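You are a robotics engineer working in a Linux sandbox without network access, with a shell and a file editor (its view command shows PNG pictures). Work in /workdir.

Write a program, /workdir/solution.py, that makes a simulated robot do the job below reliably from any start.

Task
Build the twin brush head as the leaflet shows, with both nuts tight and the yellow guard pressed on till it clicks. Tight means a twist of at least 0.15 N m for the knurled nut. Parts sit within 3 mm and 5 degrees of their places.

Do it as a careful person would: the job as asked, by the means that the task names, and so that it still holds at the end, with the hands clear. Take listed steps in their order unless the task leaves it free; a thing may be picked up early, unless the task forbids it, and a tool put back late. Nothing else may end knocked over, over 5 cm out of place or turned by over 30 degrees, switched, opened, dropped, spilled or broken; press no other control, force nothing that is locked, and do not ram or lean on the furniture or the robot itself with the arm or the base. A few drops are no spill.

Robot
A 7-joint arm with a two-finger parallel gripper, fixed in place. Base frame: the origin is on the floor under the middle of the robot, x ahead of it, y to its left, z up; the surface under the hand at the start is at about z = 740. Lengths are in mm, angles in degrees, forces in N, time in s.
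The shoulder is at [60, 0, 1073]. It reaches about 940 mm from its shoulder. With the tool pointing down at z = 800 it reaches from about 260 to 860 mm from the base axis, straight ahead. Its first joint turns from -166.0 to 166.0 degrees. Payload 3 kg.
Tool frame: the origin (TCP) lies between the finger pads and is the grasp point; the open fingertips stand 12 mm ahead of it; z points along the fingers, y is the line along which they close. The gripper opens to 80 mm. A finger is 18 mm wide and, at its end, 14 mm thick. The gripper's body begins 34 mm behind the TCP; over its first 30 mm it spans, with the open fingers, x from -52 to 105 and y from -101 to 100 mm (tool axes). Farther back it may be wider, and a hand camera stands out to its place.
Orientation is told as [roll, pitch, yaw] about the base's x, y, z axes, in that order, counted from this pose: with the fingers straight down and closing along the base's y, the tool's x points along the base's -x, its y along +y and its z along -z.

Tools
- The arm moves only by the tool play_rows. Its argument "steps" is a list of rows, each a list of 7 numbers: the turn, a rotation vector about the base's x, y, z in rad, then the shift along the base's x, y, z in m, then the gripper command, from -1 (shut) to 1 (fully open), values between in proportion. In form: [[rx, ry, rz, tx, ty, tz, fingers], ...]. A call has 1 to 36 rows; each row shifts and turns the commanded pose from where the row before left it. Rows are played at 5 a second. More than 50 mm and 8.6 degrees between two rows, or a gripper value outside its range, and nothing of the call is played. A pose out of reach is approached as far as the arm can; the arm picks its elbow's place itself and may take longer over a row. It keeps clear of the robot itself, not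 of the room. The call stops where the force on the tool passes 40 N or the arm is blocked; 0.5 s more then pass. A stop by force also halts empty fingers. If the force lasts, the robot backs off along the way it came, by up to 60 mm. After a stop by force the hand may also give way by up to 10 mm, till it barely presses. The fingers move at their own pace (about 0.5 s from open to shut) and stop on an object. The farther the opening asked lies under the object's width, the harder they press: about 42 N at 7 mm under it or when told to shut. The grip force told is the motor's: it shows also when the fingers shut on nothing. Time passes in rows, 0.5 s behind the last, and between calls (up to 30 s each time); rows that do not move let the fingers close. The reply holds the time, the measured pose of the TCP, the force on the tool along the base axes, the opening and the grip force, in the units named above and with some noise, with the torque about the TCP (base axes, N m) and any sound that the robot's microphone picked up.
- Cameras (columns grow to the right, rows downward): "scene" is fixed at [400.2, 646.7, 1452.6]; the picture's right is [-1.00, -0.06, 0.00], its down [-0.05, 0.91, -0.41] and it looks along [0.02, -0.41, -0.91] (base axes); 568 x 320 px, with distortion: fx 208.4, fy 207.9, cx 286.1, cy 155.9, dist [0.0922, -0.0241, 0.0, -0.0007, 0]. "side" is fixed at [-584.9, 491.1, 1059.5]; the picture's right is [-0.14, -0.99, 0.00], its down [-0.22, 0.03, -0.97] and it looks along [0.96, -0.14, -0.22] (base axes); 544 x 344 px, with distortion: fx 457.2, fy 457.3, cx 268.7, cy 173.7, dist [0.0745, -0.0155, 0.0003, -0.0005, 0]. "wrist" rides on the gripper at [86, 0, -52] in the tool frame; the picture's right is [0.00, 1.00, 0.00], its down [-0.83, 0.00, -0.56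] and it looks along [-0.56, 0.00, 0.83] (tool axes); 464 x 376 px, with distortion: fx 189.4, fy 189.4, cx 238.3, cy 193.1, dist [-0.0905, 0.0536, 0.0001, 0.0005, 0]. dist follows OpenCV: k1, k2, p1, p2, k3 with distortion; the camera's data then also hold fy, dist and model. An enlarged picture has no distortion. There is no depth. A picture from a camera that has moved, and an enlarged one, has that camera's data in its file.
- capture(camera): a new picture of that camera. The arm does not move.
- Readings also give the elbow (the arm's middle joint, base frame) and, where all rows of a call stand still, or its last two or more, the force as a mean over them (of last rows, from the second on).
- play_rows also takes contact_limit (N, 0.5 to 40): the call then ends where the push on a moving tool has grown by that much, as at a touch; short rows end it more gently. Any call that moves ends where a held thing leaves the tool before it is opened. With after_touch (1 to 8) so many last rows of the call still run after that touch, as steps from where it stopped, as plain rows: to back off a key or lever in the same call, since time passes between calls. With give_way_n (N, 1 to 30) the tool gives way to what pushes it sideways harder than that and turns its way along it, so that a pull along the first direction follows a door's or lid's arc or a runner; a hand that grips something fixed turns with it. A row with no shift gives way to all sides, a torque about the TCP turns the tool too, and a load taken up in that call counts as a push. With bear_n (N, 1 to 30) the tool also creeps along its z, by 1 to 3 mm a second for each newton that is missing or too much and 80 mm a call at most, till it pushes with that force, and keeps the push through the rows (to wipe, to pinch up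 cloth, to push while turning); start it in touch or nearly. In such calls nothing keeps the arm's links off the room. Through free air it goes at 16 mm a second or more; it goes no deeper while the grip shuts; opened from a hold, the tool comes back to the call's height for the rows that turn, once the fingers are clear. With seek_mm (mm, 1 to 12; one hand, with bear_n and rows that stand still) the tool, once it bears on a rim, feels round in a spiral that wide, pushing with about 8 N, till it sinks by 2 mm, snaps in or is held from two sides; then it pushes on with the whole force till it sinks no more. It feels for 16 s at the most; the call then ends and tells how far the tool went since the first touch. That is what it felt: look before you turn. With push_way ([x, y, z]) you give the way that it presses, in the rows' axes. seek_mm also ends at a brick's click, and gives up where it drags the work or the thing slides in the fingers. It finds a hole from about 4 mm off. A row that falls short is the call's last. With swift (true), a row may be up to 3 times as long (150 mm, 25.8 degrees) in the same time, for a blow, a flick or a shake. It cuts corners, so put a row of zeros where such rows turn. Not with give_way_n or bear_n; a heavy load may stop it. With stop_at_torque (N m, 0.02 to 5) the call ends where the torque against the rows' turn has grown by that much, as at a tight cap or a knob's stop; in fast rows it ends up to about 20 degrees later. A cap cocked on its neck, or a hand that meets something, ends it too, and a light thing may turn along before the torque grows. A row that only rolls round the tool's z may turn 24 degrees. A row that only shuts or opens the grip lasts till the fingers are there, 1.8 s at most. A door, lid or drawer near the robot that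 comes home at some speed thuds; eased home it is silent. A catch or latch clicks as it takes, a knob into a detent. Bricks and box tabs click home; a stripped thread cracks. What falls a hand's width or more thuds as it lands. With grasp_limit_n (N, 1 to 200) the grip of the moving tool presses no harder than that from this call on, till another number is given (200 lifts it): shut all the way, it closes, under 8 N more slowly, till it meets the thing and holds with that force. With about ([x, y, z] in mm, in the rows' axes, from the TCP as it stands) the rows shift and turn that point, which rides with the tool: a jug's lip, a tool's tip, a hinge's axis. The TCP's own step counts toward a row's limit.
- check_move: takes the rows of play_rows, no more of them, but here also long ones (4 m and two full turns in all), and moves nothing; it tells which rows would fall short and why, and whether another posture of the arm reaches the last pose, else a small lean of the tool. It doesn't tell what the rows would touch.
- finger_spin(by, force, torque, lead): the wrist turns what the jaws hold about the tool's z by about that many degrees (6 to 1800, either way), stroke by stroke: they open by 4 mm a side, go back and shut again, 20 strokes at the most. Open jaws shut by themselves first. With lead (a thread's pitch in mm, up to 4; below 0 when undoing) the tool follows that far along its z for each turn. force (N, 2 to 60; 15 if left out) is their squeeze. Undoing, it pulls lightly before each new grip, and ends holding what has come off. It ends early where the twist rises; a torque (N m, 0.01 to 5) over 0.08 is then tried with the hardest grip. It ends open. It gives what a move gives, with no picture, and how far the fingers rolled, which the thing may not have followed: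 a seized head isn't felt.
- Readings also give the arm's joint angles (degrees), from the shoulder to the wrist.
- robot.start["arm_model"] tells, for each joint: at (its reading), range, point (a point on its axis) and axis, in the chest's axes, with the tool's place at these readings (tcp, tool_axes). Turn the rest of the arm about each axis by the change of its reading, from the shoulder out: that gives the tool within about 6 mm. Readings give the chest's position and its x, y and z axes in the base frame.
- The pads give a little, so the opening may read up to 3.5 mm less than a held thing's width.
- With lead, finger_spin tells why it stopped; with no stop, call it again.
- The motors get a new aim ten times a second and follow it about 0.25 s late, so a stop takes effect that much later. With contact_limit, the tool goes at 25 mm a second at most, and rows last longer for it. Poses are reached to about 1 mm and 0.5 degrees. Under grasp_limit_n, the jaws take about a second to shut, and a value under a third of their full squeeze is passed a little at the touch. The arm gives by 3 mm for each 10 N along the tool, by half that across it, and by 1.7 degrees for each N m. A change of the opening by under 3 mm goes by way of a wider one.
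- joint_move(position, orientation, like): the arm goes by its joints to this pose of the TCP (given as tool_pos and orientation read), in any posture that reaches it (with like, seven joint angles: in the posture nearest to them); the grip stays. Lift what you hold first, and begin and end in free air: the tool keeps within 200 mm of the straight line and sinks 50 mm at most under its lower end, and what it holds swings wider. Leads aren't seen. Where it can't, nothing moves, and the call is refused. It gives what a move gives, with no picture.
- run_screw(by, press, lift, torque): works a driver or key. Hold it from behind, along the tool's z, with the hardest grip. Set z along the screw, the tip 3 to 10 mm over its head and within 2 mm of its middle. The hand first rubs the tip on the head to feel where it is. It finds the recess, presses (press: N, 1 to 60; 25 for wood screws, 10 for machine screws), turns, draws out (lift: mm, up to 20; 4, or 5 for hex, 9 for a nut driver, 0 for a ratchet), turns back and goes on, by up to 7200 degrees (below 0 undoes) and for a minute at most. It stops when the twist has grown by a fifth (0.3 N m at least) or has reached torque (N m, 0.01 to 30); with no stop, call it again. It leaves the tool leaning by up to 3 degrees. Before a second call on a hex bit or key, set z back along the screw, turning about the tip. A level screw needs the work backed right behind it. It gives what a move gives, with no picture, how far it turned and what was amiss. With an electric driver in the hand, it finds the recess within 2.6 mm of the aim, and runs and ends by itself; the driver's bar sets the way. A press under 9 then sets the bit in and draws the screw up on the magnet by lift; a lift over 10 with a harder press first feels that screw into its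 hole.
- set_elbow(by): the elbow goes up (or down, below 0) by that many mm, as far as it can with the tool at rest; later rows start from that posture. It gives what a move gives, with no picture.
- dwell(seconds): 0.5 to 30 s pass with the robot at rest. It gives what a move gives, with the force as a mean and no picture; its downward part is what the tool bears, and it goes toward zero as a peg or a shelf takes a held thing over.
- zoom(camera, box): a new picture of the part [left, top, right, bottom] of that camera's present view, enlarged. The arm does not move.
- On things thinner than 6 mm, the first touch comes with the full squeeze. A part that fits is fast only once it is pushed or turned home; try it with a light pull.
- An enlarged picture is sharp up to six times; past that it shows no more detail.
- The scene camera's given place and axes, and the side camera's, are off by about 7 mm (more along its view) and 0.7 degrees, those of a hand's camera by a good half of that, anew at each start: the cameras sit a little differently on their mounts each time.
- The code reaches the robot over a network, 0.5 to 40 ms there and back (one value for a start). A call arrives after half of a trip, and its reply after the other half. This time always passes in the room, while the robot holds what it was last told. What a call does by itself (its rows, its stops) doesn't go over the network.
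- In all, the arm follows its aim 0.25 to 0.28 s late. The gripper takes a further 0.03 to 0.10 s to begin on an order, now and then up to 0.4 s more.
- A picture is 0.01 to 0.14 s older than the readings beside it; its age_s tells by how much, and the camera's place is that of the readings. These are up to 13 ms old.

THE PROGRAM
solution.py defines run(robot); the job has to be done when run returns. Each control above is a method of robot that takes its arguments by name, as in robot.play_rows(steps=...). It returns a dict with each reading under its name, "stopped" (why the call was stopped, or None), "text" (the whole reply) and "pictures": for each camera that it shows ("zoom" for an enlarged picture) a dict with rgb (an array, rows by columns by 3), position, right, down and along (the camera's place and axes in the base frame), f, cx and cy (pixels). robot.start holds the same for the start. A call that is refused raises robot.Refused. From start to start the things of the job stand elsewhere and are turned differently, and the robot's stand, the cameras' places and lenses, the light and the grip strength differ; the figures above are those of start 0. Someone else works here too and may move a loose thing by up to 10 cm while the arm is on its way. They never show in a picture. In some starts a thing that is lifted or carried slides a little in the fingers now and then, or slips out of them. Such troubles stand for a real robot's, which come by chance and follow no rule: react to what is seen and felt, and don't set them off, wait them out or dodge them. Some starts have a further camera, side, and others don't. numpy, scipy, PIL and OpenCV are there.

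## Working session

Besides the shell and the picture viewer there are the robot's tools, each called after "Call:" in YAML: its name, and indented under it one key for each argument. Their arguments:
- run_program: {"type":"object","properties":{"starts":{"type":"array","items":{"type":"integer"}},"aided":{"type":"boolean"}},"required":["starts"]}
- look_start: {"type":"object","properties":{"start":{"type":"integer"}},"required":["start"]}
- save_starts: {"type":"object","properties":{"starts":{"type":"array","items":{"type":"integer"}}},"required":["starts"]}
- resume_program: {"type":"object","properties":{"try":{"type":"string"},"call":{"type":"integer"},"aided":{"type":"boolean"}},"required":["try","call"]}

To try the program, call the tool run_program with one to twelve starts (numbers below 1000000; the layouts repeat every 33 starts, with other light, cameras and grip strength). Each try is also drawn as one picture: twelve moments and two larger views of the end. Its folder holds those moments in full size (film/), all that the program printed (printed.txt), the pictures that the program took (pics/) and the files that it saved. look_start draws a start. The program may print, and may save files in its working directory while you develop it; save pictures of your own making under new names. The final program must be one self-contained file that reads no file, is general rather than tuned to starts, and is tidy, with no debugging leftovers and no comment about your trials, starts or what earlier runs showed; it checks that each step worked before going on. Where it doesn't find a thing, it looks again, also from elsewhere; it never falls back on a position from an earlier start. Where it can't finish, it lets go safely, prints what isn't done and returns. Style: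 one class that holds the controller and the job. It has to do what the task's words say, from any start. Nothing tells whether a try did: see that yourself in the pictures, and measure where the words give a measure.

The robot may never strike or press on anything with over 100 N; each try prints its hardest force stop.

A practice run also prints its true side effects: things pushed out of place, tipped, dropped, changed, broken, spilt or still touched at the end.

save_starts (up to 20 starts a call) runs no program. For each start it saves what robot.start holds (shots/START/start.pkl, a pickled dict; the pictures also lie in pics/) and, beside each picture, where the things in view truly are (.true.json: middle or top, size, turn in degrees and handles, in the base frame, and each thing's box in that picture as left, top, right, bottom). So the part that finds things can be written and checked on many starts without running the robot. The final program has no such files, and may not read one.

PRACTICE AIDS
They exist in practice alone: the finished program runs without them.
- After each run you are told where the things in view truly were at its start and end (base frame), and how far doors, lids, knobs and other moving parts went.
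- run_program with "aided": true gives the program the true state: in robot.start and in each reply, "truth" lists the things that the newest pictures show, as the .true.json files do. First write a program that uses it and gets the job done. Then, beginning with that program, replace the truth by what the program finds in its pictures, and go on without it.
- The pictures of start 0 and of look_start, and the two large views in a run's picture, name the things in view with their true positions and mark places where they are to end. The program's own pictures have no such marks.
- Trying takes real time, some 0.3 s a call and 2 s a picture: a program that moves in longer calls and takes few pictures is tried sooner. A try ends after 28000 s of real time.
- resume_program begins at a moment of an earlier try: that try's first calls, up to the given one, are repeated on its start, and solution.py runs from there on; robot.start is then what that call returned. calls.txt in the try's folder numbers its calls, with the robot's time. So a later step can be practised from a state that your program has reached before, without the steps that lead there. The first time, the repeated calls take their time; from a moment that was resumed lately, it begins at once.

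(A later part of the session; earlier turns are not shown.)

Call:
run_program:
  starts: [2,4,5,7,10,12,13,17]
  aided: true

```text
start 2: the program ran to its end; ended at 702 s after 309 calls; force stops 1, the hardest at 40 N; side effects: none; picture: runs/045_start2/film.png
truly, at the start (base frame, mm): steel wire wheel middle [74.0, 516.0, 747.0], turned -40.0 degrees; spacer collar middle [641.0, 416.0, 747.0], turned 10.0 degrees; steel wire wheel middle [447.0, 594.0, 747.0], turned -72.0 degrees; spacer collar middle [208.0, 418.0, 747.0], turned -87.0 degrees; brass wire wheel middle [182.0, 495.0, 747.0], turned -163.0 degrees; spacer collar middle [580.0, 220.0, 747.0], turned 139.0 degrees; brass wire wheel middle [233.0, 737.0, 747.0], turned 11.0 degrees; spacer collar middle [533.0, 113.0, 747.0], turned 22.0 degrees; red nylon wheel middle [102.0, 743.0, 747.0], turned 124.0 degrees; spacer collar middle [345.0, 274.0, 747.0], turned -20.0 degrees; red nylon wheel middle [190.0, 635.0, 747.0], turned -160.0 degrees; spacer collar middle [299.0, 353.0, 747.0], turned 106.0 degrees; guide roller middle [575.0, 479.0, 760.0], turned -126.0 degrees; guide roller middle [359.0, 190.0, 760.0], turned -92.0 degrees; knurled nut middle [697.0, 393.0, 750.0], turned -179.0 degrees; knurled nut middle [501.0, 161.0, 750.0], turned 27.0 degrees
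truly, at the end (base frame, mm): steel wire wheel middle [566.0, 31.0, 747.0], turned -162.0 degrees; spacer collar middle [641.0, 416.0, 747.0], turned 10.0 degrees; steel wire wheel middle [447.0, 594.0, 747.0], turned -72.0 degrees; spacer collar middle [208.0, 418.0, 747.0], turned -87.0 degrees; brass wire wheel middle [182.0, 495.0, 747.0], turned -163.0 degrees; spacer collar middle [580.0, 220.0, 747.0], turned 139.0 degrees; brass wire wheel middle [233.0, 737.0, 747.0], turned 11.0 degrees; spacer collar middle [533.0, 113.0, 747.0], turned 22.0 degrees; red nylon wheel middle [86.0, 560.0, 747.0], turned 122.0 degrees; spacer collar middle [345.0, 274.0, 747.0], turned -20.0 degrees; red nylon wheel middle [190.0, 635.0, 747.0], turned -160.0 degrees; spacer collar middle [299.0, 353.0, 747.0], turned 106.0 degrees; guide roller middle [575.0, 479.0, 760.0], turned -126.0 degrees; guide roller middle [359.0, 190.0, 760.0], turned -92.0 degrees; knurled nut middle [697.0, 393.0, 750.0], turned -179.0 degrees; knurled nut middle [453.0, 144.0, 750.0], turned 11.0 degrees
done 0 real 703 [nut lying=False survey ex:nut rake:nut851 rescue:gua ex:gua ex:nut rescue:nut ex:nut missing=[]] [ste lying=False survey ex:ste rake:ste870B rescue:red ex:red ex:ste rake:ste870 rescue:gua ex:gua ex:ste rescue:ste ex:ste missing=[]]

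start 4: the program ran to its end; ended at 761 s after 329 calls; force stops 0; side effects: none; picture: runs/045_start4/film.png
truly, at the start (base frame, mm): steel wire wheel middle [327.0, 591.0, 747.0], turned -19.0 degrees; spacer collar middle [490.0, 78.0, 747.0], turned -127.0 degrees; steel wire wheel middle [354.0, 472.0, 747.0], turned 179.0 degrees; spacer collar middle [535.0, 145.0, 747.0], turned 138.0 degrees; brass wire wheel middle [443.0, 584.0, 747.0], turned -74.0 degrees; spacer collar middle [405.0, -1.0, 747.0], turned -134.0 degrees; brass wire wheel middle [634.0, 627.0, 747.0], turned -151.0 degrees; spacer collar middle [311.0, -21.0, 747.0], turned 115.0 degrees; red nylon wheel middle [630.0, 528.0, 747.0], turned 174.0 degrees; spacer collar middle [401.0, 365.0, 747.0], turned -49.0 degrees; red nylon wheel middle [623.0, 437.0, 747.0], turned 86.0 degrees; spacer collar middle [601.0, -2.0, 747.0], turned 129.0 degrees; guide roller middle [305.0, 202.0, 760.0], turned 53.0 degrees; guide roller middle [376.0, 76.0, 760.0], turned 58.0 degrees; knurled nut middle [424.0, 201.0, 750.0], turned -96.0 degrees; knurled nut middle [741.0, -78.0, 750.0], turned 106.0 degrees
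truly, at the end (base frame, mm): steel wire wheel middle [327.0, 591.0, 747.0], turned -19.0 degrees; spacer collar middle [490.0, 78.0, 747.0], turned -127.0 degrees; steel wire wheel middle [354.0, 472.0, 747.0], turned 179.0 degrees; spacer collar middle [535.0, 145.0, 747.0], turned 138.0 degrees; brass wire wheel middle [443.0, 584.0, 747.0], turned -74.0 degrees; spacer collar middle [405.0, -1.0, 747.0], turned -134.0 degrees; brass wire wheel middle [498.0, 485.0, 747.0], turned 25.0 degrees; spacer collar middle [737.0, -154.0, 747.0], turned 101.0 degrees; red nylon wheel middle [630.0, 528.0, 747.0], turned 174.0 degrees; spacer collar middle [401.0, 365.0, 747.0], turned -49.0 degrees; red nylon wheel middle [623.0, 437.0, 747.0], turned 86.0 degrees; spacer collar middle [307.0, 326.0, 747.0], turned -51.0 degrees; guide roller middle [305.0, 202.0, 760.0], turned 53.0 degrees; guide roller middle [292.0, 473.0, 760.0], turned 143.0 degrees; knurled nut middle [424.0, 201.0, 750.0], turned -96.0 degrees; knurled nut middle [741.0, -78.0, 750.0], turned 106.0 degrees
done 0 real 706 [col lying=True survey ex:col rake:col868 rescue:gua ex:gua ex:col rescue:col ex:col missing=[]] [rol lying=True survey ex:rol rake:rol872 rescue:gua ex:gua ex:rol rescue:rol ex:rol missing=[]]

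start 5: the program ran to its end; ended at 999 s after 427 calls; force stops 1, the hardest at 40 N; side effects: none; picture: runs/045_start5/film.png
truly, at the start (base frame, mm): steel wire wheel middle [653.0, 319.0, 747.0], turned -77.0 degrees; spacer collar middle [752.0, 193.0, 747.0], turned 134.0 degrees; steel wire wheel middle [456.0, 332.0, 747.0], turned 127.0 degrees; spacer collar middle [441.0, 220.0, 747.0], turned 158.0 degrees; brass wire wheel middle [469.0, 430.0, 747.0], turned -59.0 degrees; spacer collar middle [429.0, -134.0, 747.0], turned -110.0 degrees; brass wire wheel middle [637.0, 456.0, 747.0], turned -121.0 degrees; spacer collar middle [587.0, -121.0, 747.0], turned -111.0 degrees; red nylon wheel middle [565.0, 278.0, 747.0], turned -177.0 degrees; spacer collar middle [492.0, -216.0, 747.0], turned 86.0 degrees; red nylon wheel middle [437.0, 130.0, 747.0], turned 63.0 degrees; spacer collar middle [504.0, 45.0, 747.0], turned -5.0 degrees; guide roller middle [453.0, -35.0, 760.0], turned -145.0 degrees; guide roller middle [527.0, -46.0, 760.0], turned -122.0 degrees; knurled nut middle [662.0, -162.0, 750.0], turned 168.0 degrees; knurled nut middle [743.0, -115.0, 750.0], turned 151.0 degrees
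truly, at the end (base frame, mm): steel wire wheel middle [828.0, -118.0, 747.0], turned 158.0 degrees; spacer collar middle [752.0, 193.0, 747.0], turned 134.0 degrees; steel wire wheel middle [456.0, 332.0, 747.0], turned 127.0 degrees; spacer collar middle [441.0, 220.0, 747.0], turned 158.0 degrees; brass wire wheel middle [422.0, -273.0, 747.0], turned 108.0 degrees; spacer collar middle [429.0, -134.0, 747.0], turned -110.0 degrees; brass wire wheel middle [637.0, 457.0, 747.0], turned -121.0 degrees; spacer collar middle [587.0, -121.0, 747.0], turned -111.0 degrees; red nylon wheel middle [563.0, 272.0, 747.0], turned -171.0 degrees; spacer collar middle [492.0, -216.0, 747.0], turned 86.0 degrees; red nylon wheel middle [437.0, 130.0, 747.0], turned 63.0 degrees; spacer collar middle [504.0, 45.0, 747.0], turned -5.0 degrees; guide roller middle [453.0, -35.0, 760.0], turned -145.0 degrees; guide roller middle [527.0, -46.0, 760.0], turned -122.0 degrees; knurled nut middle [662.0, -162.0, 750.0], turned 168.0 degrees; knurled nut middle [743.0, -115.0, 750.0], turned 151.0 degrees
done 0 real 925 [bra lying=False survey ex:bra rake:bra861 rescue:gua ex:gua ex:bra rescue:bra ex:bra missing=[]] [ste lying=False survey ex:ste rescue:gua ex:gua rake:ste859 rescue:gua STOP: the held thing left the tool; heard:thud ex:ste rescue:ste STOP: the held thing left the tool; heard:thud survey ex:ste ex:red ex:- ex:gua rescue:gua ex:gua rescue:gua ex:gua rescue:gua ex:gua rescue:gua ex:gua missing=[]]

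start 7: the program ran to its end; ended at 899 s after 401 calls; force stops 0; side effects: none; picture: runs/045_start7/film.png
truly, at the start (base frame, mm): steel wire wheel middle [600.0, -9.0, 747.0], turned 51.0 degrees; spacer collar middle [629.0, -413.0, 747.0], turned 82.0 degrees; steel wire wheel middle [582.0, -121.0, 747.0], turned 48.0 degrees; spacer collar middle [320.0, -414.0, 747.0], turned 101.0 degrees; brass wire wheel middle [697.0, -51.0, 747.0], turned -116.0 degrees; spacer collar middle [465.0, -549.0, 747.0], turned 166.0 degrees; brass wire wheel middle [813.0, -204.0, 747.0], turned 133.0 degrees; spacer collar middle [182.0, -433.0, 747.0], turned 55.0 degrees; red nylon wheel middle [478.0, -189.0, 747.0], turned -110.0 degrees; spacer collar middle [499.0, -488.0, 747.0], turned -91.0 degrees; red nylon wheel middle [668.0, -267.0, 747.0], turned 37.0 degrees; spacer collar middle [284.0, -331.0, 747.0], turned -18.0 degrees; guide roller middle [313.0, -510.0, 760.0], turned -69.0 degrees; guide roller middle [343.0, -314.0, 760.0], turned 120.0 degrees; knurled nut middle [233.0, -584.0, 750.0], turned 3.0 degrees; knurled nut middle [385.0, -440.0, 750.0], turned -35.0 degrees
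truly, at the end (base frame, mm): steel wire wheel middle [600.0, -9.0, 747.0], turned 51.0 degrees; spacer collar middle [629.0, -413.0, 747.0], turned 82.0 degrees; steel wire wheel middle [239.0, -477.0, 747.0], turned 117.0 degrees; spacer collar middle [320.0, -414.0, 747.0], turned 101.0 degrees; brass wire wheel middle [697.0, -51.0, 747.0], turned -116.0 degrees; spacer collar middle [465.0, -549.0, 747.0], turned 166.0 degrees; brass wire wheel middle [766.0, -147.0, 747.0], turned 129.0 degrees; spacer collar middle [182.0, -433.0, 747.0], turned 55.0 degrees; red nylon wheel middle [478.0, -189.0, 747.0], turned -110.0 degrees; spacer collar middle [499.0, -488.0, 747.0], turned -91.0 degrees; red nylon wheel middle [668.0, -267.0, 747.0], turned 37.0 degrees; spacer collar middle [284.0, -331.0, 747.0], turned -18.0 degrees; guide roller middle [313.0, -510.0, 760.0], turned -69.0 degrees; guide roller middle [108.0, -501.0, 760.0], turned 143.0 degrees; knurled nut middle [233.0, -584.0, 750.0], turned 3.0 degrees; knurled nut middle [385.0, -440.0, 750.0], turned -35.0 degrees
done 0 real 864 [rol lying=True survey ex:rol rake:rol862B rescue:bra survey ex:bra ex:rol rake:rol862 rescue:gua ex:gua ex:rol rescue:rol ex:rol missing=[]] [ste lying=False survey ex:ste rake:ste922 rescue:gua ex:gua ex:- survey ex:ste rake:ste902 rescue:gua ex:gua ex:ste rescue:ste ex:ste missing=[]]

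start 10: the program ran to its end; ended at 748 s after 320 calls; force stops 0; side effects: none; picture: runs/045_start10/film.png
truly, at the start (base frame, mm): steel wire wheel middle [637.0, 109.0, 747.0], turned 156.0 degrees; spacer collar middle [326.0, -516.0, 747.0], turned 110.0 degrees; steel wire wheel middle [524.0, 101.0, 747.0], turned -68.0 degrees; spacer collar middle [402.0, -273.0, 747.0], turned 149.0 degrees; brass wire wheel middle [354.0, 66.0, 747.0], turned 6.0 degrees; spacer collar middle [457.0, -73.0, 747.0], turned -88.0 degrees; brass wire wheel middle [452.0, 201.0, 747.0], turned -76.0 degrees; spacer collar middle [314.0, -13.0, 747.0], turned -5.0 degrees; red nylon wheel middle [467.0, 5.0, 747.0], turned -180.0 degrees; spacer collar middle [648.0, -438.0, 747.0], turned -159.0 degrees; red nylon wheel middle [610.0, -23.0, 747.0], turned -26.0 degrees; spacer collar middle [620.0, -174.0, 747.0], turned -147.0 degrees; guide roller middle [601.0, -251.0, 760.0], turned 62.0 degrees; guide roller middle [585.0, -561.0, 760.0], turned 117.0 degrees; knurled nut middle [326.0, -453.0, 750.0], turned 150.0 degrees; knurled nut middle [480.0, -505.0, 750.0], turned 161.0 degrees
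truly, at the end (base frame, mm): steel wire wheel middle [637.0, 109.0, 747.0], turned 156.0 degrees; spacer collar middle [326.0, -516.0, 747.0], turned 110.0 degrees; steel wire wheel middle [524.0, 101.0, 747.0], turned -68.0 degrees; spacer collar middle [402.0, -273.0, 747.0], turned 149.0 degrees; brass wire wheel middle [354.0, 66.0, 747.0], turned 6.0 degrees; spacer collar middle [457.0, -73.0, 747.0], turned -88.0 degrees; brass wire wheel middle [321.0, -300.0, 747.0], turned 34.0 degrees; spacer collar middle [290.0, -573.0, 747.0], turned 126.0 degrees; red nylon wheel middle [467.0, 5.0, 747.0], turned -180.0 degrees; spacer collar middle [323.0, -655.0, 747.0], turned 132.0 degrees; red nylon wheel middle [610.0, -23.0, 747.0], turned -26.0 degrees; spacer collar middle [620.0, -174.0, 747.0], turned -147.0 degrees; guide roller middle [601.0, -251.0, 760.0], turned 62.0 degrees; guide roller middle [585.0, -561.0, 760.0], turned 117.0 degrees; knurled nut middle [326.0, -453.0, 750.0], turned 150.0 degrees; knurled nut middle [480.0, -505.0, 750.0], turned 161.0 degrees
done 0 real 713 [col lying=True survey ex:col rake:col864 rescue:gua ex:gua ex:col rescue:col ex:col missing=[]] [bra lying=False survey ex:bra rake:bra871B rescue:col ex:col ex:bra rake:bra871 rescue:gua ex:gua ex:bra rescue:bra ex:bra missing=[]]

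start 12: the program ran to its end; ended at 258 s after 137 calls; force stops 0; side effects: none; picture: runs/045_start12/film.png
truly, at the start (base frame, mm): steel wire wheel middle [451.0, 357.0, 747.0], turned -157.0 degrees; spacer collar middle [648.0, -146.0, 747.0], turned 116.0 degrees; steel wire wheel middle [662.0, 356.0, 747.0], turned -177.0 degrees; spacer collar middle [660.0, 127.0, 747.0], turned -180.0 degrees; brass wire wheel middle [390.0, 472.0, 747.0], turned 13.0 degrees; spacer collar middle [440.0, -89.0, 747.0], turned 58.0 degrees; brass wire wheel middle [548.0, 474.0, 747.0], turned -103.0 degrees; spacer collar middle [561.0, 34.0, 747.0], turned -21.0 degrees; red nylon wheel middle [348.0, 363.0, 747.0], turned 52.0 degrees; spacer collar middle [412.0, 28.0, 747.0], turned -90.0 degrees; red nylon wheel middle [568.0, 350.0, 747.0], turned 65.0 degrees; spacer collar middle [628.0, 13.0, 747.0], turned -69.0 degrees; guide roller middle [383.0, 78.0, 760.0], turned 67.0 degrees; guide roller middle [417.0, -34.0, 760.0], turned 101.0 degrees; knurled nut middle [578.0, -146.0, 750.0], turned 70.0 degrees; knurled nut middle [570.0, -86.0, 750.0], turned 114.0 degrees
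truly, at the end (base frame, mm): steel wire wheel middle [451.0, 357.0, 747.0], turned -157.0 degrees; spacer collar middle [648.0, -146.0, 747.0], turned 116.0 degrees; steel wire wheel middle [662.0, 356.0, 747.0], turned -177.0 degrees; spacer collar middle [660.0, 127.0, 747.0], turned -180.0 degrees; brass wire wheel middle [387.0, 477.0, 747.0], turned 11.0 degrees; spacer collar middle [440.0, -89.0, 747.0], turned 58.0 degrees; brass wire wheel middle [548.0, 474.0, 747.0], turned -103.0 degrees; spacer collar middle [561.0, 34.0, 747.0], turned -21.0 degrees; red nylon wheel middle [398.0, 400.0, 747.0], turned 53.0 degrees; spacer collar middle [412.0, 28.0, 747.0], turned -90.0 degrees; red nylon wheel middle [568.0, 350.0, 747.0], turned 65.0 degrees; spacer collar middle [628.0, 13.0, 747.0], turned -69.0 degrees; guide roller middle [383.0, 78.0, 760.0], turned 67.0 degrees; guide roller middle [417.0, -34.0, 760.0], turned 101.0 degrees; knurled nut middle [578.0, -146.0, 750.0], turned 70.0 degrees; knurled nut middle [570.0, -86.0, 750.0], turned 114.0 degrees
done 0 real 311 [bra lying=False survey ex:bra missing=[]] [red lying=False survey ex:red missing=[]]

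start 13: the program ran to its end; ended at 685 s after 299 calls; force stops 0; side effects: none; picture: runs/045_start13/film.png
truly, at the start (base frame, mm): steel wire wheel middle [298.0, 528.0, 747.0], turned -124.0 degrees; spacer collar middle [578.0, 355.0, 747.0], turned 69.0 degrees; steel wire wheel middle [192.0, 595.0, 747.0], turned 107.0 degrees; spacer collar middle [407.0, 406.0, 747.0], turned 168.0 degrees; brass wire wheel middle [244.0, 691.0, 747.0], turned 36.0 degrees; spacer collar middle [625.0, 496.0, 747.0], turned -103.0 degrees; brass wire wheel middle [117.0, 784.0, 747.0], turned -65.0 degrees; spacer collar middle [341.0, 689.0, 747.0], turned -60.0 degrees; red nylon wheel middle [97.0, 669.0, 747.0], turned 69.0 degrees; spacer collar middle [216.0, 477.0, 747.0], turned -113.0 degrees; red nylon wheel middle [546.0, 620.0, 747.0], turned -62.0 degrees; spacer collar middle [428.0, 263.0, 747.0], turned 31.0 degrees; guide roller middle [524.0, 203.0, 760.0], turned 77.0 degrees; guide roller middle [499.0, 285.0, 760.0], turned 102.0 degrees; knurled nut middle [547.0, 307.0, 750.0], turned 114.0 degrees; knurled nut middle [597.0, 260.0, 750.0], turned 151.0 degrees
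truly, at the end (base frame, mm): steel wire wheel middle [298.0, 528.0, 747.0], turned -124.0 degrees; spacer collar middle [578.0, 355.0, 747.0], turned 69.0 degrees; steel wire wheel middle [192.0, 595.0, 747.0], turned 107.0 degrees; spacer collar middle [407.0, 406.0, 747.0], turned 168.0 degrees; brass wire wheel middle [604.0, 133.0, 747.0], turned 50.0 degrees; spacer collar middle [625.0, 496.0, 747.0], turned -103.0 degrees; brass wire wheel middle [117.0, 784.0, 747.0], turned -65.0 degrees; spacer collar middle [341.0, 689.0, 747.0], turned -60.0 degrees; red nylon wheel middle [97.0, 669.0, 747.0], turned 69.0 degrees; spacer collar middle [494.0, 359.0, 747.0], turned 24.0 degrees; red nylon wheel middle [546.0, 620.0, 747.0], turned -62.0 degrees; spacer collar middle [428.0, 263.0, 747.0], turned 31.0 degrees; guide roller middle [524.0, 203.0, 760.0], turned 77.0 degrees; guide roller middle [499.0, 285.0, 760.0], turned 102.0 degrees; knurled nut middle [547.0, 307.0, 750.0], turned 114.0 degrees; knurled nut middle [329.0, 393.0, 750.0], turned -24.0 degrees
done 0 real 643 [nut lying=True survey ex:nut rake:nut859B rescue:bra ex:bra ex:nut rake:nut859 rescue:gua ex:gua ex:nut rescue:nut ex:nut missing=[]] [col lying=True survey ex:col rake:col864 rescue:gua ex:gua ex:col rescue:col ex:col missing=[]]

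start 17: the program ran to its end; ended at 795 s after 352 calls; force stops 0; side effects: none; picture: runs/045_start17/film.png
truly, at the start (base frame, mm): steel wire wheel middle [232.0, 582.0, 747.0], turned 7.0 degrees; spacer collar middle [534.0, 366.0, 747.0], turned -116.0 degrees; steel wire wheel middle [396.0, 709.0, 747.0], turned 128.0 degrees; spacer collar middle [312.0, 370.0, 747.0], turned -118.0 degrees; brass wire wheel middle [144.0, 686.0, 747.0], turned -59.0 degrees; spacer collar middle [700.0, 403.0, 747.0], turned -1.0 degrees; brass wire wheel middle [213.0, 830.0, 747.0], turned -94.0 degrees; spacer collar middle [291.0, 676.0, 747.0], turned 128.0 degrees; red nylon wheel middle [67.0, 626.0, 747.0], turned -35.0 degrees; spacer collar middle [596.0, 411.0, 747.0], turned 95.0 degrees; red nylon wheel middle [337.0, 766.0, 747.0], turned -33.0 degrees; spacer collar middle [628.0, 311.0, 747.0], turned 178.0 degrees; guide roller middle [506.0, 220.0, 760.0], turned -74.0 degrees; guide roller middle [621.0, 151.0, 760.0], turned -173.0 degrees; knurled nut middle [551.0, 565.0, 750.0], turned 147.0 degrees; knurled nut middle [692.0, 324.0, 750.0], turned 156.0 degrees
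truly, at the end (base frame, mm): steel wire wheel middle [232.0, 582.0, 747.0], turned 7.0 degrees; spacer collar middle [534.0, 366.0, 747.0], turned -116.0 degrees; steel wire wheel middle [396.0, 709.0, 747.0], turned 128.0 degrees; spacer collar middle [312.0, 370.0, 747.0], turned -118.0 degrees; brass wire wheel middle [144.0, 686.0, 747.0], turned -59.0 degrees; spacer collar middle [205.0, 432.0, 747.0], turned -155.0 degrees; brass wire wheel middle [604.0, 63.0, 747.0], turned -131.0 degrees; spacer collar middle [291.0, 676.0, 747.0], turned 128.0 degrees; red nylon wheel middle [67.0, 626.0, 747.0], turned -35.0 degrees; spacer collar middle [596.0, 411.0, 747.0], turned 95.0 degrees; red nylon wheel middle [156.0, 514.0, 747.0], turned -26.0 degrees; spacer collar middle [574.0, 272.0, 747.0], turned -46.0 degrees; guide roller middle [506.0, 220.0, 760.0], turned -74.0 degrees; guide roller middle [621.0, 151.0, 760.0], turned -173.0 degrees; knurled nut middle [551.0, 565.0, 750.0], turned 147.0 degrees; knurled nut middle [692.0, 324.0, 750.0], turned 156.0 degrees
done 0 real 740 [col lying=True survey ex:col rake:col863 rescue:gua ex:gua ex:col rescue:col ex:col missing=[]] [col lying=False survey ex:col rake:col863 rescue:gua ex:gua ex:col rescue:col ex:col missing=[]]
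```

```bash
cd /workdir && ls runs | tail -20 && grep -n "STOP\|stop" runs/045_start2/dev.txt runs/045_start5/dev.txt | head -40; cat tmp/stretch.py
```

```text
041_start874975
041_start971919
042_start843224
043_start1
043_start10
043_start12
043_start3
043_start4
043_start5
043_start7
043_start8
044_start1
045_start10
045_start12
045_start13
045_start17
045_start2
045_start4
045_start5
045_start7
runs/045_start2/dev.txt:21:   stop t 247.2 kit [259.2, -6.1, 87.1] o [-0.1, 0.4, -51.5] F [-0.1, 0.4, -1.8] gap 2.8 37.2 STOP r 7: F changed by as much as was asked; th
runs/045_start2/dev.txt:22:  release t 247.2 kit [259.2, -6.1, 87.1] o [-0.1, 0.4, -51.5] F [-0.1, 0.4, -1.8] gap 2.8 37.2 STOP r 7: F changed by as much as was asked; th
runs/045_start2/dev.txt:33:   stop t 325.5 kit [333.7, -182.8, 18.8] o [0.1, 13.2, 20.5] F [0.3, 0.5, 0.9] gap 23.3 36.7 STOP r 6: F changed by as much as was asked; th
runs/045_start2/dev.txt:34:  release t 325.5 kit [333.7, -182.8, 18.8] o [0.1, 13.2, 20.5] F [0.3, 0.5, 0.9] gap 23.3 36.7 STOP r 6: F changed by as much as was asked; th
runs/045_start2/dev.txt:43:   stop t 402.2 kit [-348.2, 82.6, 14.8] o [-0.2, 39.9, -97.3] F [-0.1, 0.7, 1.6] gap 12.0 0.1 STOP r 3: F passed its limit at 40 N (the readi
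runs/045_start2/dev.txt:44:## STOP: the force on the tool passed 
runs/045_start2/dev.txt:58:   stop t 510.3 kit [-220.6, -148.7, 14.0] o [0.0, -0.1, -2.6] F [0.2, 0.2, 0.5] gap 57.2 37.0 STOP r 9: F changed by as much as was asked; th
runs/045_start2/dev.txt:59:  release t 510.3 kit [-220.6, -148.7, 14.0] o [0.0, -0.1, -2.6] F [0.2, 0.2, 0.5] gap 57.2 37.0 STOP r 9: F changed by as much as was asked; th
runs/045_start5/dev.txt:7:   stop t 131.3 kit [-361.6, 113.7, 14.6] o [0.2, 40.0, -144.2] F [0.3, -0.4, 0.6] gap 11.8 0.2 STOP r 4: F passed its limit at 40 N (the readi
runs/045_start5/dev.txt:8:## STOP: the force on the tool passed 
runs/045_start5/dev.txt:21:   stop t 268.1 kit [376.9, 142.8, 87.0] o [-0.1, 9.3, -107.8] F [-0.2, 0.9, -2.0] gap 2.9 27.7 STOP r 7: F changed by as much as was asked; th
runs/045_start5/dev.txt:22:  release t 268.1 kit [376.9, 142.8, 87.0] o [-0.1, 9.3, -107.8] F [-0.2, 0.9, -2.0] gap 2.9 27.7 STOP r 7: F changed by as much as was asked; th
runs/045_start5/dev.txt:33:   stop t 348.2 kit [389.0, -181.4, 16.6] o [-0.1, 18.7, -37.4] F [0.1, 1.5, -0.9] gap 56.9 28.2 STOP r 8: F changed by as much as was asked; th
runs/045_start5/dev.txt:34:  release t 348.2 kit [389.0, -181.4, 16.6] o [-0.1, 18.7, -37.4] F [0.1, 1.5, -0.9] gap 56.9 28.2 STOP r 8: F changed by as much as was asked; th
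runs/045_start5/dev.txt:54:   stop t 511.4 kit [-221.8, 72.5, 100.1] o [0.3, 0.1, -61.6] F [0.8, -0.3, 0.0] gap 2.8 27.8 STOP r 3: F changed by as much as was asked; th
runs/045_start5/dev.txt:55:  release t 511.4 kit [-221.8, 72.5, 100.1] o [0.3, 0.1, -61.6] F [0.8, -0.3, 0.0] gap 2.8 27.8 STOP r 3: F changed by as much as was asked; th
runs/045_start5/dev.txt:66:   stop t 580.2 kit [-257.5, 73.3, 181.8] o [0.0, 9.1, 88.4] F [0.4, 1.5, 0.7] gap 0.1 21.9 STOP r 19: the held thing left the tool; the commanded pose is no
runs/045_start5/dev.txt:67:## STOP: the held thing left the tool;
runs/045_start5/dev.txt:69:  release t 580.2 kit [-257.5, 73.3, 181.8] o [0.0, 9.1, 88.4] F [0.4, 1.5, 0.7] gap 0.1 21.9 STOP r 19: the held thing left the tool; the commanded pose is no
runs/045_start5/dev.txt:78:   stop t 619.2 kit [74.9, 204.1, 215.1] o [0.1, -0.2, 45.6] F [-0.6, 2.8, 0.5] gap 0.1 21.4 STOP r 11: the held thing left the tool; the commanded pose is no
runs/045_start5/dev.txt:79:## STOP: the held thing left the tool;
runs/045_start5/dev.txt:81:  release t 619.2 kit [74.9, 204.1, 215.1] o [0.1, -0.2, 45.6] F [-0.6, 2.8, 0.5] gap 0.1 21.4 STOP r 11: the held thing left the tool; the commanded pose is no
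runs/045_start5/dev.txt:108:   stop t 857.3 kit [397.4, 138.6, 44.7] o [0.0, -0.1, -19.1] F [-0.3, -0.3, -0.4] gap 7.8 27.8 STOP r 7: F changed by as much as was asked; th
runs/045_start5/dev.txt:109:  release t 857.3 kit [397.4, 138.6, 44.7] o [0.0, -0.1, -19.1] F [-0.3, -0.3, -0.4] gap 7.8 27.8 STOP r 7: F changed by as much as was asked; th
runs/045_start5/dev.txt:127:   stop t 977.6 kit [372.3, 87.4, 100.7] o [-0.1, -30.0, 131.1] F [-1.3, -0.2, 0.1] gap 2.7 28.1 STOP r 5: F changed by as much as was asked; th
runs/045_start5/dev.txt:128:  release t 977.6 kit [372.3, 87.4, 100.7] o [-0.1, -30.0, 131.1] F [-1.3, -0.2, 0.1] gap 2.7 28.1 STOP r 5: F changed by as much as was asked; th
import random
class Far(Dev):
    def plan_rescue(s,stray):
        return None if s.force and s.radius(stray.middle)>847 else super().plan_rescue(stray)
def run(robot):
    b=Far(robot); b.force=False
    rnd=random.Random(int(np.abs(np.array(robot.start['pictures']['scene']['position'])*[1,7,13]).sum()*10)+5)
    try:
        b.find_housing(); b.calibrate(); b.take_stock(); b.events=[]; b.force=True
        for kind in rnd.sample(['collar','collar','collar','steel wheel','red wheel','brass wheel','nut','roller'],2):
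            P=PARTS[kind]; R=P.width/2; lying='wheel' not in kind and rnd.random()<0.6
            p0,p1=(-24,46) if lying else (30,30)
            grips=[]
            for part in b.stock:
                if part.kind!=kind: continue
                sol=b.solids([q for q in b.stock if q is not part])
                for t in range(-90,181,15):
                    axes=b.attitude(b.bearing(part.pose)+t,p0); z=max(P.height-8,16.5)
                    pt=b.placed(part.pose,[0,0,z])-3*axes[:,2]*[1,1,0]; arm=b.arm_for(pt,axes)
                    if arm is not None and b.arm_for(b.way_out(pt,axes),axes) is not None and b.clearance(b.around(sol,pt),pt,axes,P.width+10,arm)>4: grips.append((part,pt,axes))
            if not grips: b.ev('nogrip'); continue
            part,pt,axes=rnd.choice(grips)
            sol=np.vstack([b.solids([q for q in b.stock if q is not part]),b.litter]); tree=cKDTree(sol[:,:2]); spots=[]
            for br in np.arange(-45,46,1.5)+b.bearing(b.kit):
                for r in (850,860,868):
                    q=np.r_[(SHOULDER+r*b.heading(br))[:2],pt[2]+(6 if lying else 0)]; k=b.in_kit(q); yaw=br+(rnd.uniform(140,190) if lying else 180)
                    if -400<k[0]<450 and -100<k[1]<300 and tree.query(q[:2]+30*b.heading(br)[:2])[0]>R+35 and tree.query(q[:2])[0]>R+22 and b.can_visit(q,yaw,p1,sol): spots.append((q,yaw))
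            if not spots: b.ev('noroom'); continue
            q,yaw=rnd.choice(spots); ev=list(b.events)
            if b.lift(b.strike_off(part),pt,axes,P.width):
                b.lower(q+[0,0,1],yaw,p1); b.let_go()
                br=b.bearing(q); out=b.heading(br); a2=b.attitude(br+180,40); s0=q-(R+22)*out; s0[2]=b.bench_z+17
                if not lying and b.can_visit(s0,br+180,40,sol):
                    b.set_opening(12); b.follow([(np.r_[s0[:2],b.pos[2]],a2)],rest=2)
                    if b.follow([(s0,a2)],step=5,contact_limit=6): b.shift((rnd.uniform(865,884)-b.radius(s0))*out,step=2.5,rest=2); b.shift(-20*out,step=4)
                    b.rise()
            b.events=ev; b.tried=[]
            b.ev(f'[{kind[:3]} lying={lying}')
            b.take_stock()
            b.ev(f'missing={b.missing()}]')
            if b.missing(): break
    except RuntimeError as e: print(e)
    finally:
        b.events=[e.split('@')[0] for e in b.events if 'setdown' not in e and 'noplan' not in e]; b.save()
```

```bash
cd /workdir && wc -l src/*.py && cat src/i_rescue.py
```

```text
   421 src/a_head.py
    28 src/b_edges.py
   104 src/c_cal.py
    73 src/d_parts.py
   120 src/dev.py
   159 src/e_survey.py
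    73 src/f_solid.py
   171 src/g_stray.py
   143 src/h_pick.py
   302 src/i_rescue.py
   235 src/j_fit.py
  1829 total

    # ------------------------------------------------------------------ standing a part on a free spot

    def standing_pitch(self, kind, up, middle):
        """The pitch of the hand that best stands up a part with that axis and middle (tool frame), and the tilt left."""
        options = []
        for end in (1,) if kind in ("nut", "guard") else (1, -1):
            height = np.clip(self.middle_of(kind)[2] - end * up @ middle, 15, 40)
            lowest, highest = -21 - (height - 6) / 2, 40 + (height - 6) * 0.85
            wanted = np.degrees(np.arctan2(end * up[0], -end * up[2])) if abs(up[1]) < 0.9 else 0.0
            pitch = np.clip(wanted, max(lowest, -30), min(highest, 65))
            options.append((np.degrees(np.arccos(np.clip(end * up @ self.attitude(0, pitch)[2], -1, 1))), pitch))
        tilt, pitch = min(options)
        return pitch, tilt

    def free_spots(self, kind):
        """Places within easy reach where a part can be set down and taken up again, the best first."""
        spots = self.room[:, :2]
        solids = self.solids()
        clear = np.minimum(self.room[:, 2], cKDTree(solids[:, :2]).query(spots)[0]) - self.extent(kind)
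        points = np.vstack([solids, self.litter])
        high = cKDTree(points[points[:, 2] > self.bench_z + 45, :2]).query(spots)[0]
        score = (3 * np.minimum(clear, 20) + np.minimum(clear, 60) + np.minimum(high, 170) / 2
                 - 3 * np.maximum(np.abs(np.linalg.norm(spots - SHOULDER[:2], axis=1) - 570) - 170, 0)
                 - np.linalg.norm(spots - self.pos[:2], axis=1) / 50)
        return [np.array([*spots[k], self.bench_z]) for k in np.argsort(-score)[:600:4] if clear[k] > 8]

    def plan_set_down(self):
        """The spot, and the tool's place, yaw and pitch, for setting the held part down; None if there is no room."""
        held = self.held
        turned = held.axes @ self.turn("z", held.spin)
        foot = held.offset - PARTS[held.kind].height * turned[:, 2]
        middle, body = foot + turned @ self.middle_of(held.kind), foot + self.body(held.kind) @ turned.T
        pitch, tilt = self.standing_pitch(held.kind, turned[:, 2], middle)
        tilted = self.attitude(0, pitch)
        height = max(-(body @ tilted[2]).min(), self.hand_below(tilted, held.width + 8) + 1.5)
        best_turn = (180 if tilt > 60 else -110) - self.yaw_of(tilted @ turned)
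        obstacles, plans = np.vstack([self.solids(), self.litter]), []
        for rank, spot in enumerate(self.free_spots(held.kind)):
            near = self.around(obstacles, spot)
            for turn in range(-90, 181, 30):
                yaw = self.bearing(spot) + turn
                axes = self.attitude(yaw, pitch)
                point = spot + [*-(axes @ middle)[:2], height]
                arm = self.arm_for(point, axes)
                if (arm is None or self.arm_for(point + [0, 0, CARRY_Z], axes) is None
                        or np.min(arm[:, 2] - ARM[:, 2]) < self.bench_z + 20):
                    continue
                gap = self.clearance(near, point, axes, held.width + 8, arm)
                facing = abs(self.nearest_yaw(turn - best_turn, 0)) / 45 if held.kind == "guard" else 0
                if gap > 4:
                    plans.append((rank / 30 + self.ramp(gap, 20, 4) + facing + abs(pitch * turn) / 4000, spot, point, yaw))
            if len(plans) > 25:
                break
        return (*min(plans, key=lambda plan: plan[0])[1:], pitch) if plans else None

    def lower(self, point, yaw, pitch):
        """Carries the held part over a point and lowers it gently to there; False if it is lost or touches early."""
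        axes = self.attitude(yaw, pitch)
        return (self.carry(point, yaw) and self.follow([(self.pos, axes)], rest=2)
                and self.follow([(point, axes)], step=5, contact_limit=6))

    def set_down(self):
        """Sets the held part on a free spot, as upright as the hand can. Gives the spot, or None if the part is lost."""
        early = np.inf
        for _ in range(4):
            plan = self.plan_set_down()
            if plan is None:
                raise RuntimeError("there is no free spot on the bench")
            spot, point, yaw, pitch = plan
            down = self.lower(point + [0, 0, 8], yaw, pitch)
            if down:
                self.follow([(point - [0, 0, 1], self.attitude(yaw, pitch))], step=1.5, rest=1, contact_limit=4)
            elif not self.gripping():
                self.let_go()
                return None
            before, early = early, self.pos[2] - point[2]
            if down or (abs(early - before) < 5 and early < 60):    # as early a touch at two spots: the part hangs low
                self.let_go()
                return spot
            self.room = self.room[np.linalg.norm(self.room[:, :2] - spot[:2], axis=1) > 60]
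            self.rise()
        raise RuntimeError("the part in the hand could not be set down")

    # ------------------------------------------------------------------ fetching a part that lies anyhow

    def body_of(self, stray):
        return stray.middle + (self.body(stray.kind) - self.middle_of(stray.kind)) @ stray.axes.T

    def times_tried(self, point, axes):
        return sum(np.linalg.norm(point - old[0]) < 10 and np.linalg.norm(axes - old[1]) < 0.3 for old in self.tried)

    def grips(self, stray):
        """Ways to hold a part that lies anyhow: the point between the pads, the closing line, the width and a cost."""
        size, up = PARTS[stray.kind], stray.axes[:, 2]
        if stray.kind == "guard":
            spots = ([((x, PLATE_Y, PLATE_Z - 6), 1, abs(x) / 100) for x in (0, -25, 25, -42, 42)]
                     + [((x, y, z), 0, 1 - z / 200) for x in (-PLATE_HALF, PLATE_HALF) for y in (WING_Y + 5, WING_Y + 11)
                        for z in (50, 75, PLATE_Z - 7, PLATE_Z - 2, PLATE_Z + 2)]
                     + [((0, FLANGE_HALF[1] - 3, FLANGE_Z / 2), 2, 2.5)])
            return [(stray.middle + stray.axes @ (spot - self.middle_of("guard")), side * stray.axes[:, axis],
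                     FLANGE_Z if axis == 2 else size.width, cost + max(spot[2] - PLATE_Z + 6, 0) / 8)
                    for spot, axis, cost in spots for side in (1, -1)]
        level = self.unit(np.cross(up, [0.01, 0, 1]))
        lines = Rotation.from_rotvec(np.radians(np.arange(0, 360, 12))[:, None] * up).apply(level)
        rim = size.width / 2 - 11 if "wheel" in stray.kind else 0
        return ([(stray.middle + share * (size.height / 2 - 4) * up, line, size.width, 0.0)
                 for line in lines for share in (-1, 0, 1)]
                + [(stray.middle + rim * np.array([0, 0, 1]), side * up, size.height, 1.0) for side in (1, -1)])

    def plan_rescue(self, stray):
        """The tool's pose and the width for taking up a part that lies anyhow; None if the hand has no room."""
        body = self.body_of(stray)
        solids = self.around(np.vstack([self.solids(), body[:len(body) * (stray.kind == "guard")]]), stray.middle, 450)
        litter = self.around(self.litter, stray.middle)
        litter = litter[cKDTree(body[:, :2]).query(litter[:, :2])[0] > 12]
        options = []
        for centre, line, width, cost in self.grips(stray):
            if abs(line[2]) > 0.5:
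                continue
            down = self.unit(line * line[2] - [0, 0, 1])
            for pitch in range(-30, 55, 6):
                axes = np.stack([np.cross(line, down), line, down], 1) @ self.turn("y", pitch)
                for back in (2, 7):
                    point = centre - back * axes[:, 2]
                    if point[2] - self.hand_below(axes, width + 10) > self.bench_z + 1:
                        _, tilt = self.standing_pitch(stray.kind, stray.axes[:, 2] @ axes, (stray.middle - point) @ axes)
                        options.append((cost + np.interp(tilt, (0, 45, 95, 180), (0, 1.1, 1.3, 3.4)) + abs(pitch) / 60
                                        + 2 * (self.times_tried(point, axes) + abs(line[2])) + back / 30
                                        + np.linalg.norm(centre - stray.middle) / 100, point, axes, width))
        best = (np.inf, None)
        for cost, point, axes, width in sorted(options, key=lambda option: option[0]):
            if cost > best[0]:
                break
            arm = self.arm_for(point, axes)
            if arm is not None and self.arm_for(self.way_out(point, axes), axes) is not None:
                gap = self.clearance(solids, point, axes, width + 10, arm)
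                if gap > 1:
                    cost += 1.5 * self.ramp(gap, 8, 0) + self.ramp(self.clearance(litter, point, axes, width + 10, arm), 6, 0)
                    best = min(best, (cost, (point, axes, width)), key=lambda plan: plan[0])
        return best[1]

    def way_out(self, point, axes):
        """The point at the carrying height from which the fingers aim at a point."""
        return point + axes[:, 2] * (self.bench_z + CARRY_Z + 25 - point[2]) / axes[2, 2]

    def lift(self, stray, point, axes, width):
        """Takes up a part with the tool at a pose, coming and going along the fingers; False if that fails."""
        top = self.way_out(point, axes)
        self.tried.append((point, axes))
        self.grip = (width + 10) / 40 - 1
        yaw = np.degrees(np.arctan2(-axes[0, 1], axes[1, 1]))
        self.travel(top, self.nearest_yaw(yaw, self.bearing(top) + 50))
        self.follow([(top, axes)], rest=2)
        if self.follow([(point - 15 * axes[:, 2], axes)], step=5, rest=2, contact_limit=10):
            self.follow([(point, axes)], step=2, rest=2, contact_limit=6)
        if np.linalg.norm(self.pos - point) < 6:
            self.set_opening(0)
            face = stray.middle + stray.axes @ ([0, 0, PARTS[stray.kind].height] - self.middle_of(stray.kind))
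            self.held = SimpleNamespace(kind=stray.kind, width=width, depth=105 if stray.kind == "guard" else 55, spin=0.0,
                                        offset=(face - self.pos) @ self.axes, axes=self.axes.T @ stray.axes)
            if not (self.gripping() and self.follow([(point - 20 * axes[:, 2], axes)], step=2.5, contact_limit=12)):
                self.set_opening(width + 10)
                self.held = None
        if not self.follow([(top, axes)], step=20):
            self.follow([(top, axes)], step=10)
        if self.held and not self.gripping():
            self.held = None
        return self.held is not None

    def can_visit(self, point, yaw, pitch, solids):
        """Whether the tool can come down on a point from the carrying height."""
        axes = self.attitude(yaw, pitch)
        arm = self.arm_for(point, axes)
        return (arm is not None and self.arm_for(point + [0, 0, CARRY_Z], axes) is not None
                and self.clearance(self.around(solids, point), point, axes, 13, arm) > 2)

    def plan_rake(self, stray, guard, pull):
        """How the guard, held at one end, can hook a far part with its other wing and pull it; None if it cannot.

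        Gives the parts that have to be moved first, the tool's place and yaw at the guard and at the part, and its pitch.
        """
        others = [part for part in self.stock if part is not guard]
        body, solids, plans = self.body_of(stray), self.solids(others), []
        litter = self.litter[(cKDTree(body[:, :2]).query(self.litter[:, :2])[0] > np.ptp(body[:, 2]) + 4)
                             & (np.linalg.norm(self.litter[:, :2] - guard.pose[:2], axis=1) > 90)]
        fixed = self.around(np.vstack([litter, self.solids([])]), stray.middle)
        for end, slant in product((1, -1), (0, 12, 25, 40)):
            yaw = self.bearing(stray.middle) + 90 - end * (90 + slant)
            x, y, _ = (body @ self.turn("z", yaw) * [end, 1, 1]).max(0) + 9
            hooked = self.turn("z", yaw) @ [end * (x - PLATE_HALF), y - PLATE_Y, 0] + [0, 0, yaw]
            moving = np.vstack([self.placed(hooked, self.body("guard")), body])
            swept = np.vstack([moving + share * pull for share in np.linspace(0, 1, 10)])
            if np.isfinite(cKDTree(swept).query(fixed, distance_upper_bound=6)[0]).sum() > 4:
                continue
            blockers = [part for part in others if self.covered(swept, [part], 8).any()]
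            grip, hook, drawn = [(self.placed(pose, [-end * RAKE_GRIP_X, PLATE_Y, PLATE_Z - 8]), pose[2] + 90 + 90 * end)
                                 for pose in (guard.pose, hooked, hooked + pull)]
            for pitch in range(0, 46, 9):
                if self.can_visit(*hook, pitch, solids) and self.can_visit(*drawn, pitch, solids):
                    first = blockers if self.can_visit(*grip, pitch, solids) else [*blockers, guard]
                    cost = (3 * len(first) + abs(slant - 25) / 20 + pitch / 30
                            + 2 * self.times_tried(grip[0], self.attitude(grip[1], pitch)))
                    plans.append((cost, first, grip, hook, pitch))
        return min(plans, key=lambda plan: plan[0])[1:] if plans else None

    def rake_in(self, stray):
        """Draws a part that is out of reach nearer with the guard, or makes room for that. Gives its spot, or None."""
        spot, outward = np.array([*stray.middle[:2], self.bench_z]), self.heading(self.bearing(stray.middle))
        pull = (RAKE_TO - self.radius(spot)) * outward
        guard = next((part for part in self.stock if part.kind == "guard"), None)
        plan = guard and not self.upset and pull @ outward < -25 and self.plan_rake(stray, guard, pull)
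        if not plan:
            return None
        blockers, (grip, grip_yaw), (hook, yaw), pitch = plan
        self.keep_clear(spot + pull)
        if blockers:
            return spot if self.relocate(blockers[0]) else None
        if not self.lift(self.strike_off(guard), grip, self.attitude(grip_yaw, pitch), PARTS["guard"].width):
            self.upset = True
            return None
        if self.lower(hook + [0, 0, 2.5], yaw, pitch):
            self.shift(pull, step=3, rest=1, contact_limit=5)
            self.shift(8 * outward, step=3)
            spot[:2] += (self.pos - hook)[:2]
        self.put_back()
        return spot

    def set_right(self, stray):
        """Enters a part in the stock, first moving it and what blocks it, unless it stands ready. False if that fails."""
        for _ in range(6):
            if stray is None:
                break
            foot = stray.middle - stray.axes @ self.middle_of(stray.kind)
            if stray.kind == "nut" and cdist([self.in_kit(foot)], np.c_[SPINDLES, [STACK_Z] * 2]).min() < 6:
                raise RuntimeError("a nut is stuck on its stud")
            ready = (stray.axes[2, 2] > 0.97 and abs(foot[2] - self.bench_z) < 3.5 and self.within_easy_reach(foot)
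                     and all(np.linalg.norm(foot[:2] - xy) > 12 for xy in self.awkward))
            plan = None if ready else self.plan_rescue(stray)
            if ready or plan:
                self.litter = self.litter[np.linalg.norm((self.litter - stray.middle)[:, :2], axis=1)
                                          > self.extent(stray.kind) + 14]
            if ready:
                self.stock.append(SimpleNamespace(kind=stray.kind, pose=np.array([*foot[:2], self.yaw_of(stray.axes)])))
                return True
            if plan:
                spot = self.set_down() if self.lift(stray, *plan) else None
            elif self.move_neighbour(stray.middle):
                continue
            else:
                spot = self.rake_in(stray)
                if spot is None:
                    break
            stray = None if spot is None else self.examine(spot)
            self.upset |= stray is None
        return False

    def put_back(self):
        """Returns the part in the hand to the stock."""
        self.rise()
        spot = self.set_down()
        if spot is None or not self.set_right(self.examine(spot)):
            self.upset = True

    def keep_clear(self, point):
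        self.room = self.room[np.linalg.norm(self.room[:, :2] - point[:2], axis=1) > 260]

    def move_neighbour(self, point):
        """Moves the part of the stock that is likeliest to be in the hand's way at a point."""
        def distance(part):
            return np.linalg.norm(part.pose[:2] - point[:2]) - self.extent(part.kind) - 50 * (part.kind == "guard")

        part = min(self.stock, key=distance, default=None)
        if part is None or distance(part) > 60:
            return False
        self.keep_clear(point)
        return self.relocate(part)

    def strike_off(self, part):
        """Takes a part out of the stock. Gives it with its middle and axes."""
        self.stock = [other for other in self.stock if other is not part]
        return SimpleNamespace(kind=part.kind, middle=self.placed(part.pose, self.middle_of(part.kind)),
                               axes=self.turn("z", part.pose[2]))

    def relocate(self, part):
        """Moves a standing part to a free spot."""
        self.awkward.append(part.pose[:2].copy())
        return self.set_right(self.strike_off(part))

    def take_stock(self):
        """Surveys the bench and searches it, until every part that is still needed stands ready."""
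        for _ in range(5):
            for spot in self.survey()[:8]:
                while self.missing() and not self.upset and self.set_right(self.examine(spot)):
                    if not self.covered(spot, [], 0):
                        break
            for part in self.stock:
                if not self.upset and any(part is other for other in self.stock) and not self.within_easy_reach(part.pose):
                    self.relocate(part)
            if not self.upset:
                break
        self.misses = self.misses + 1 if self.missing() else 0
```

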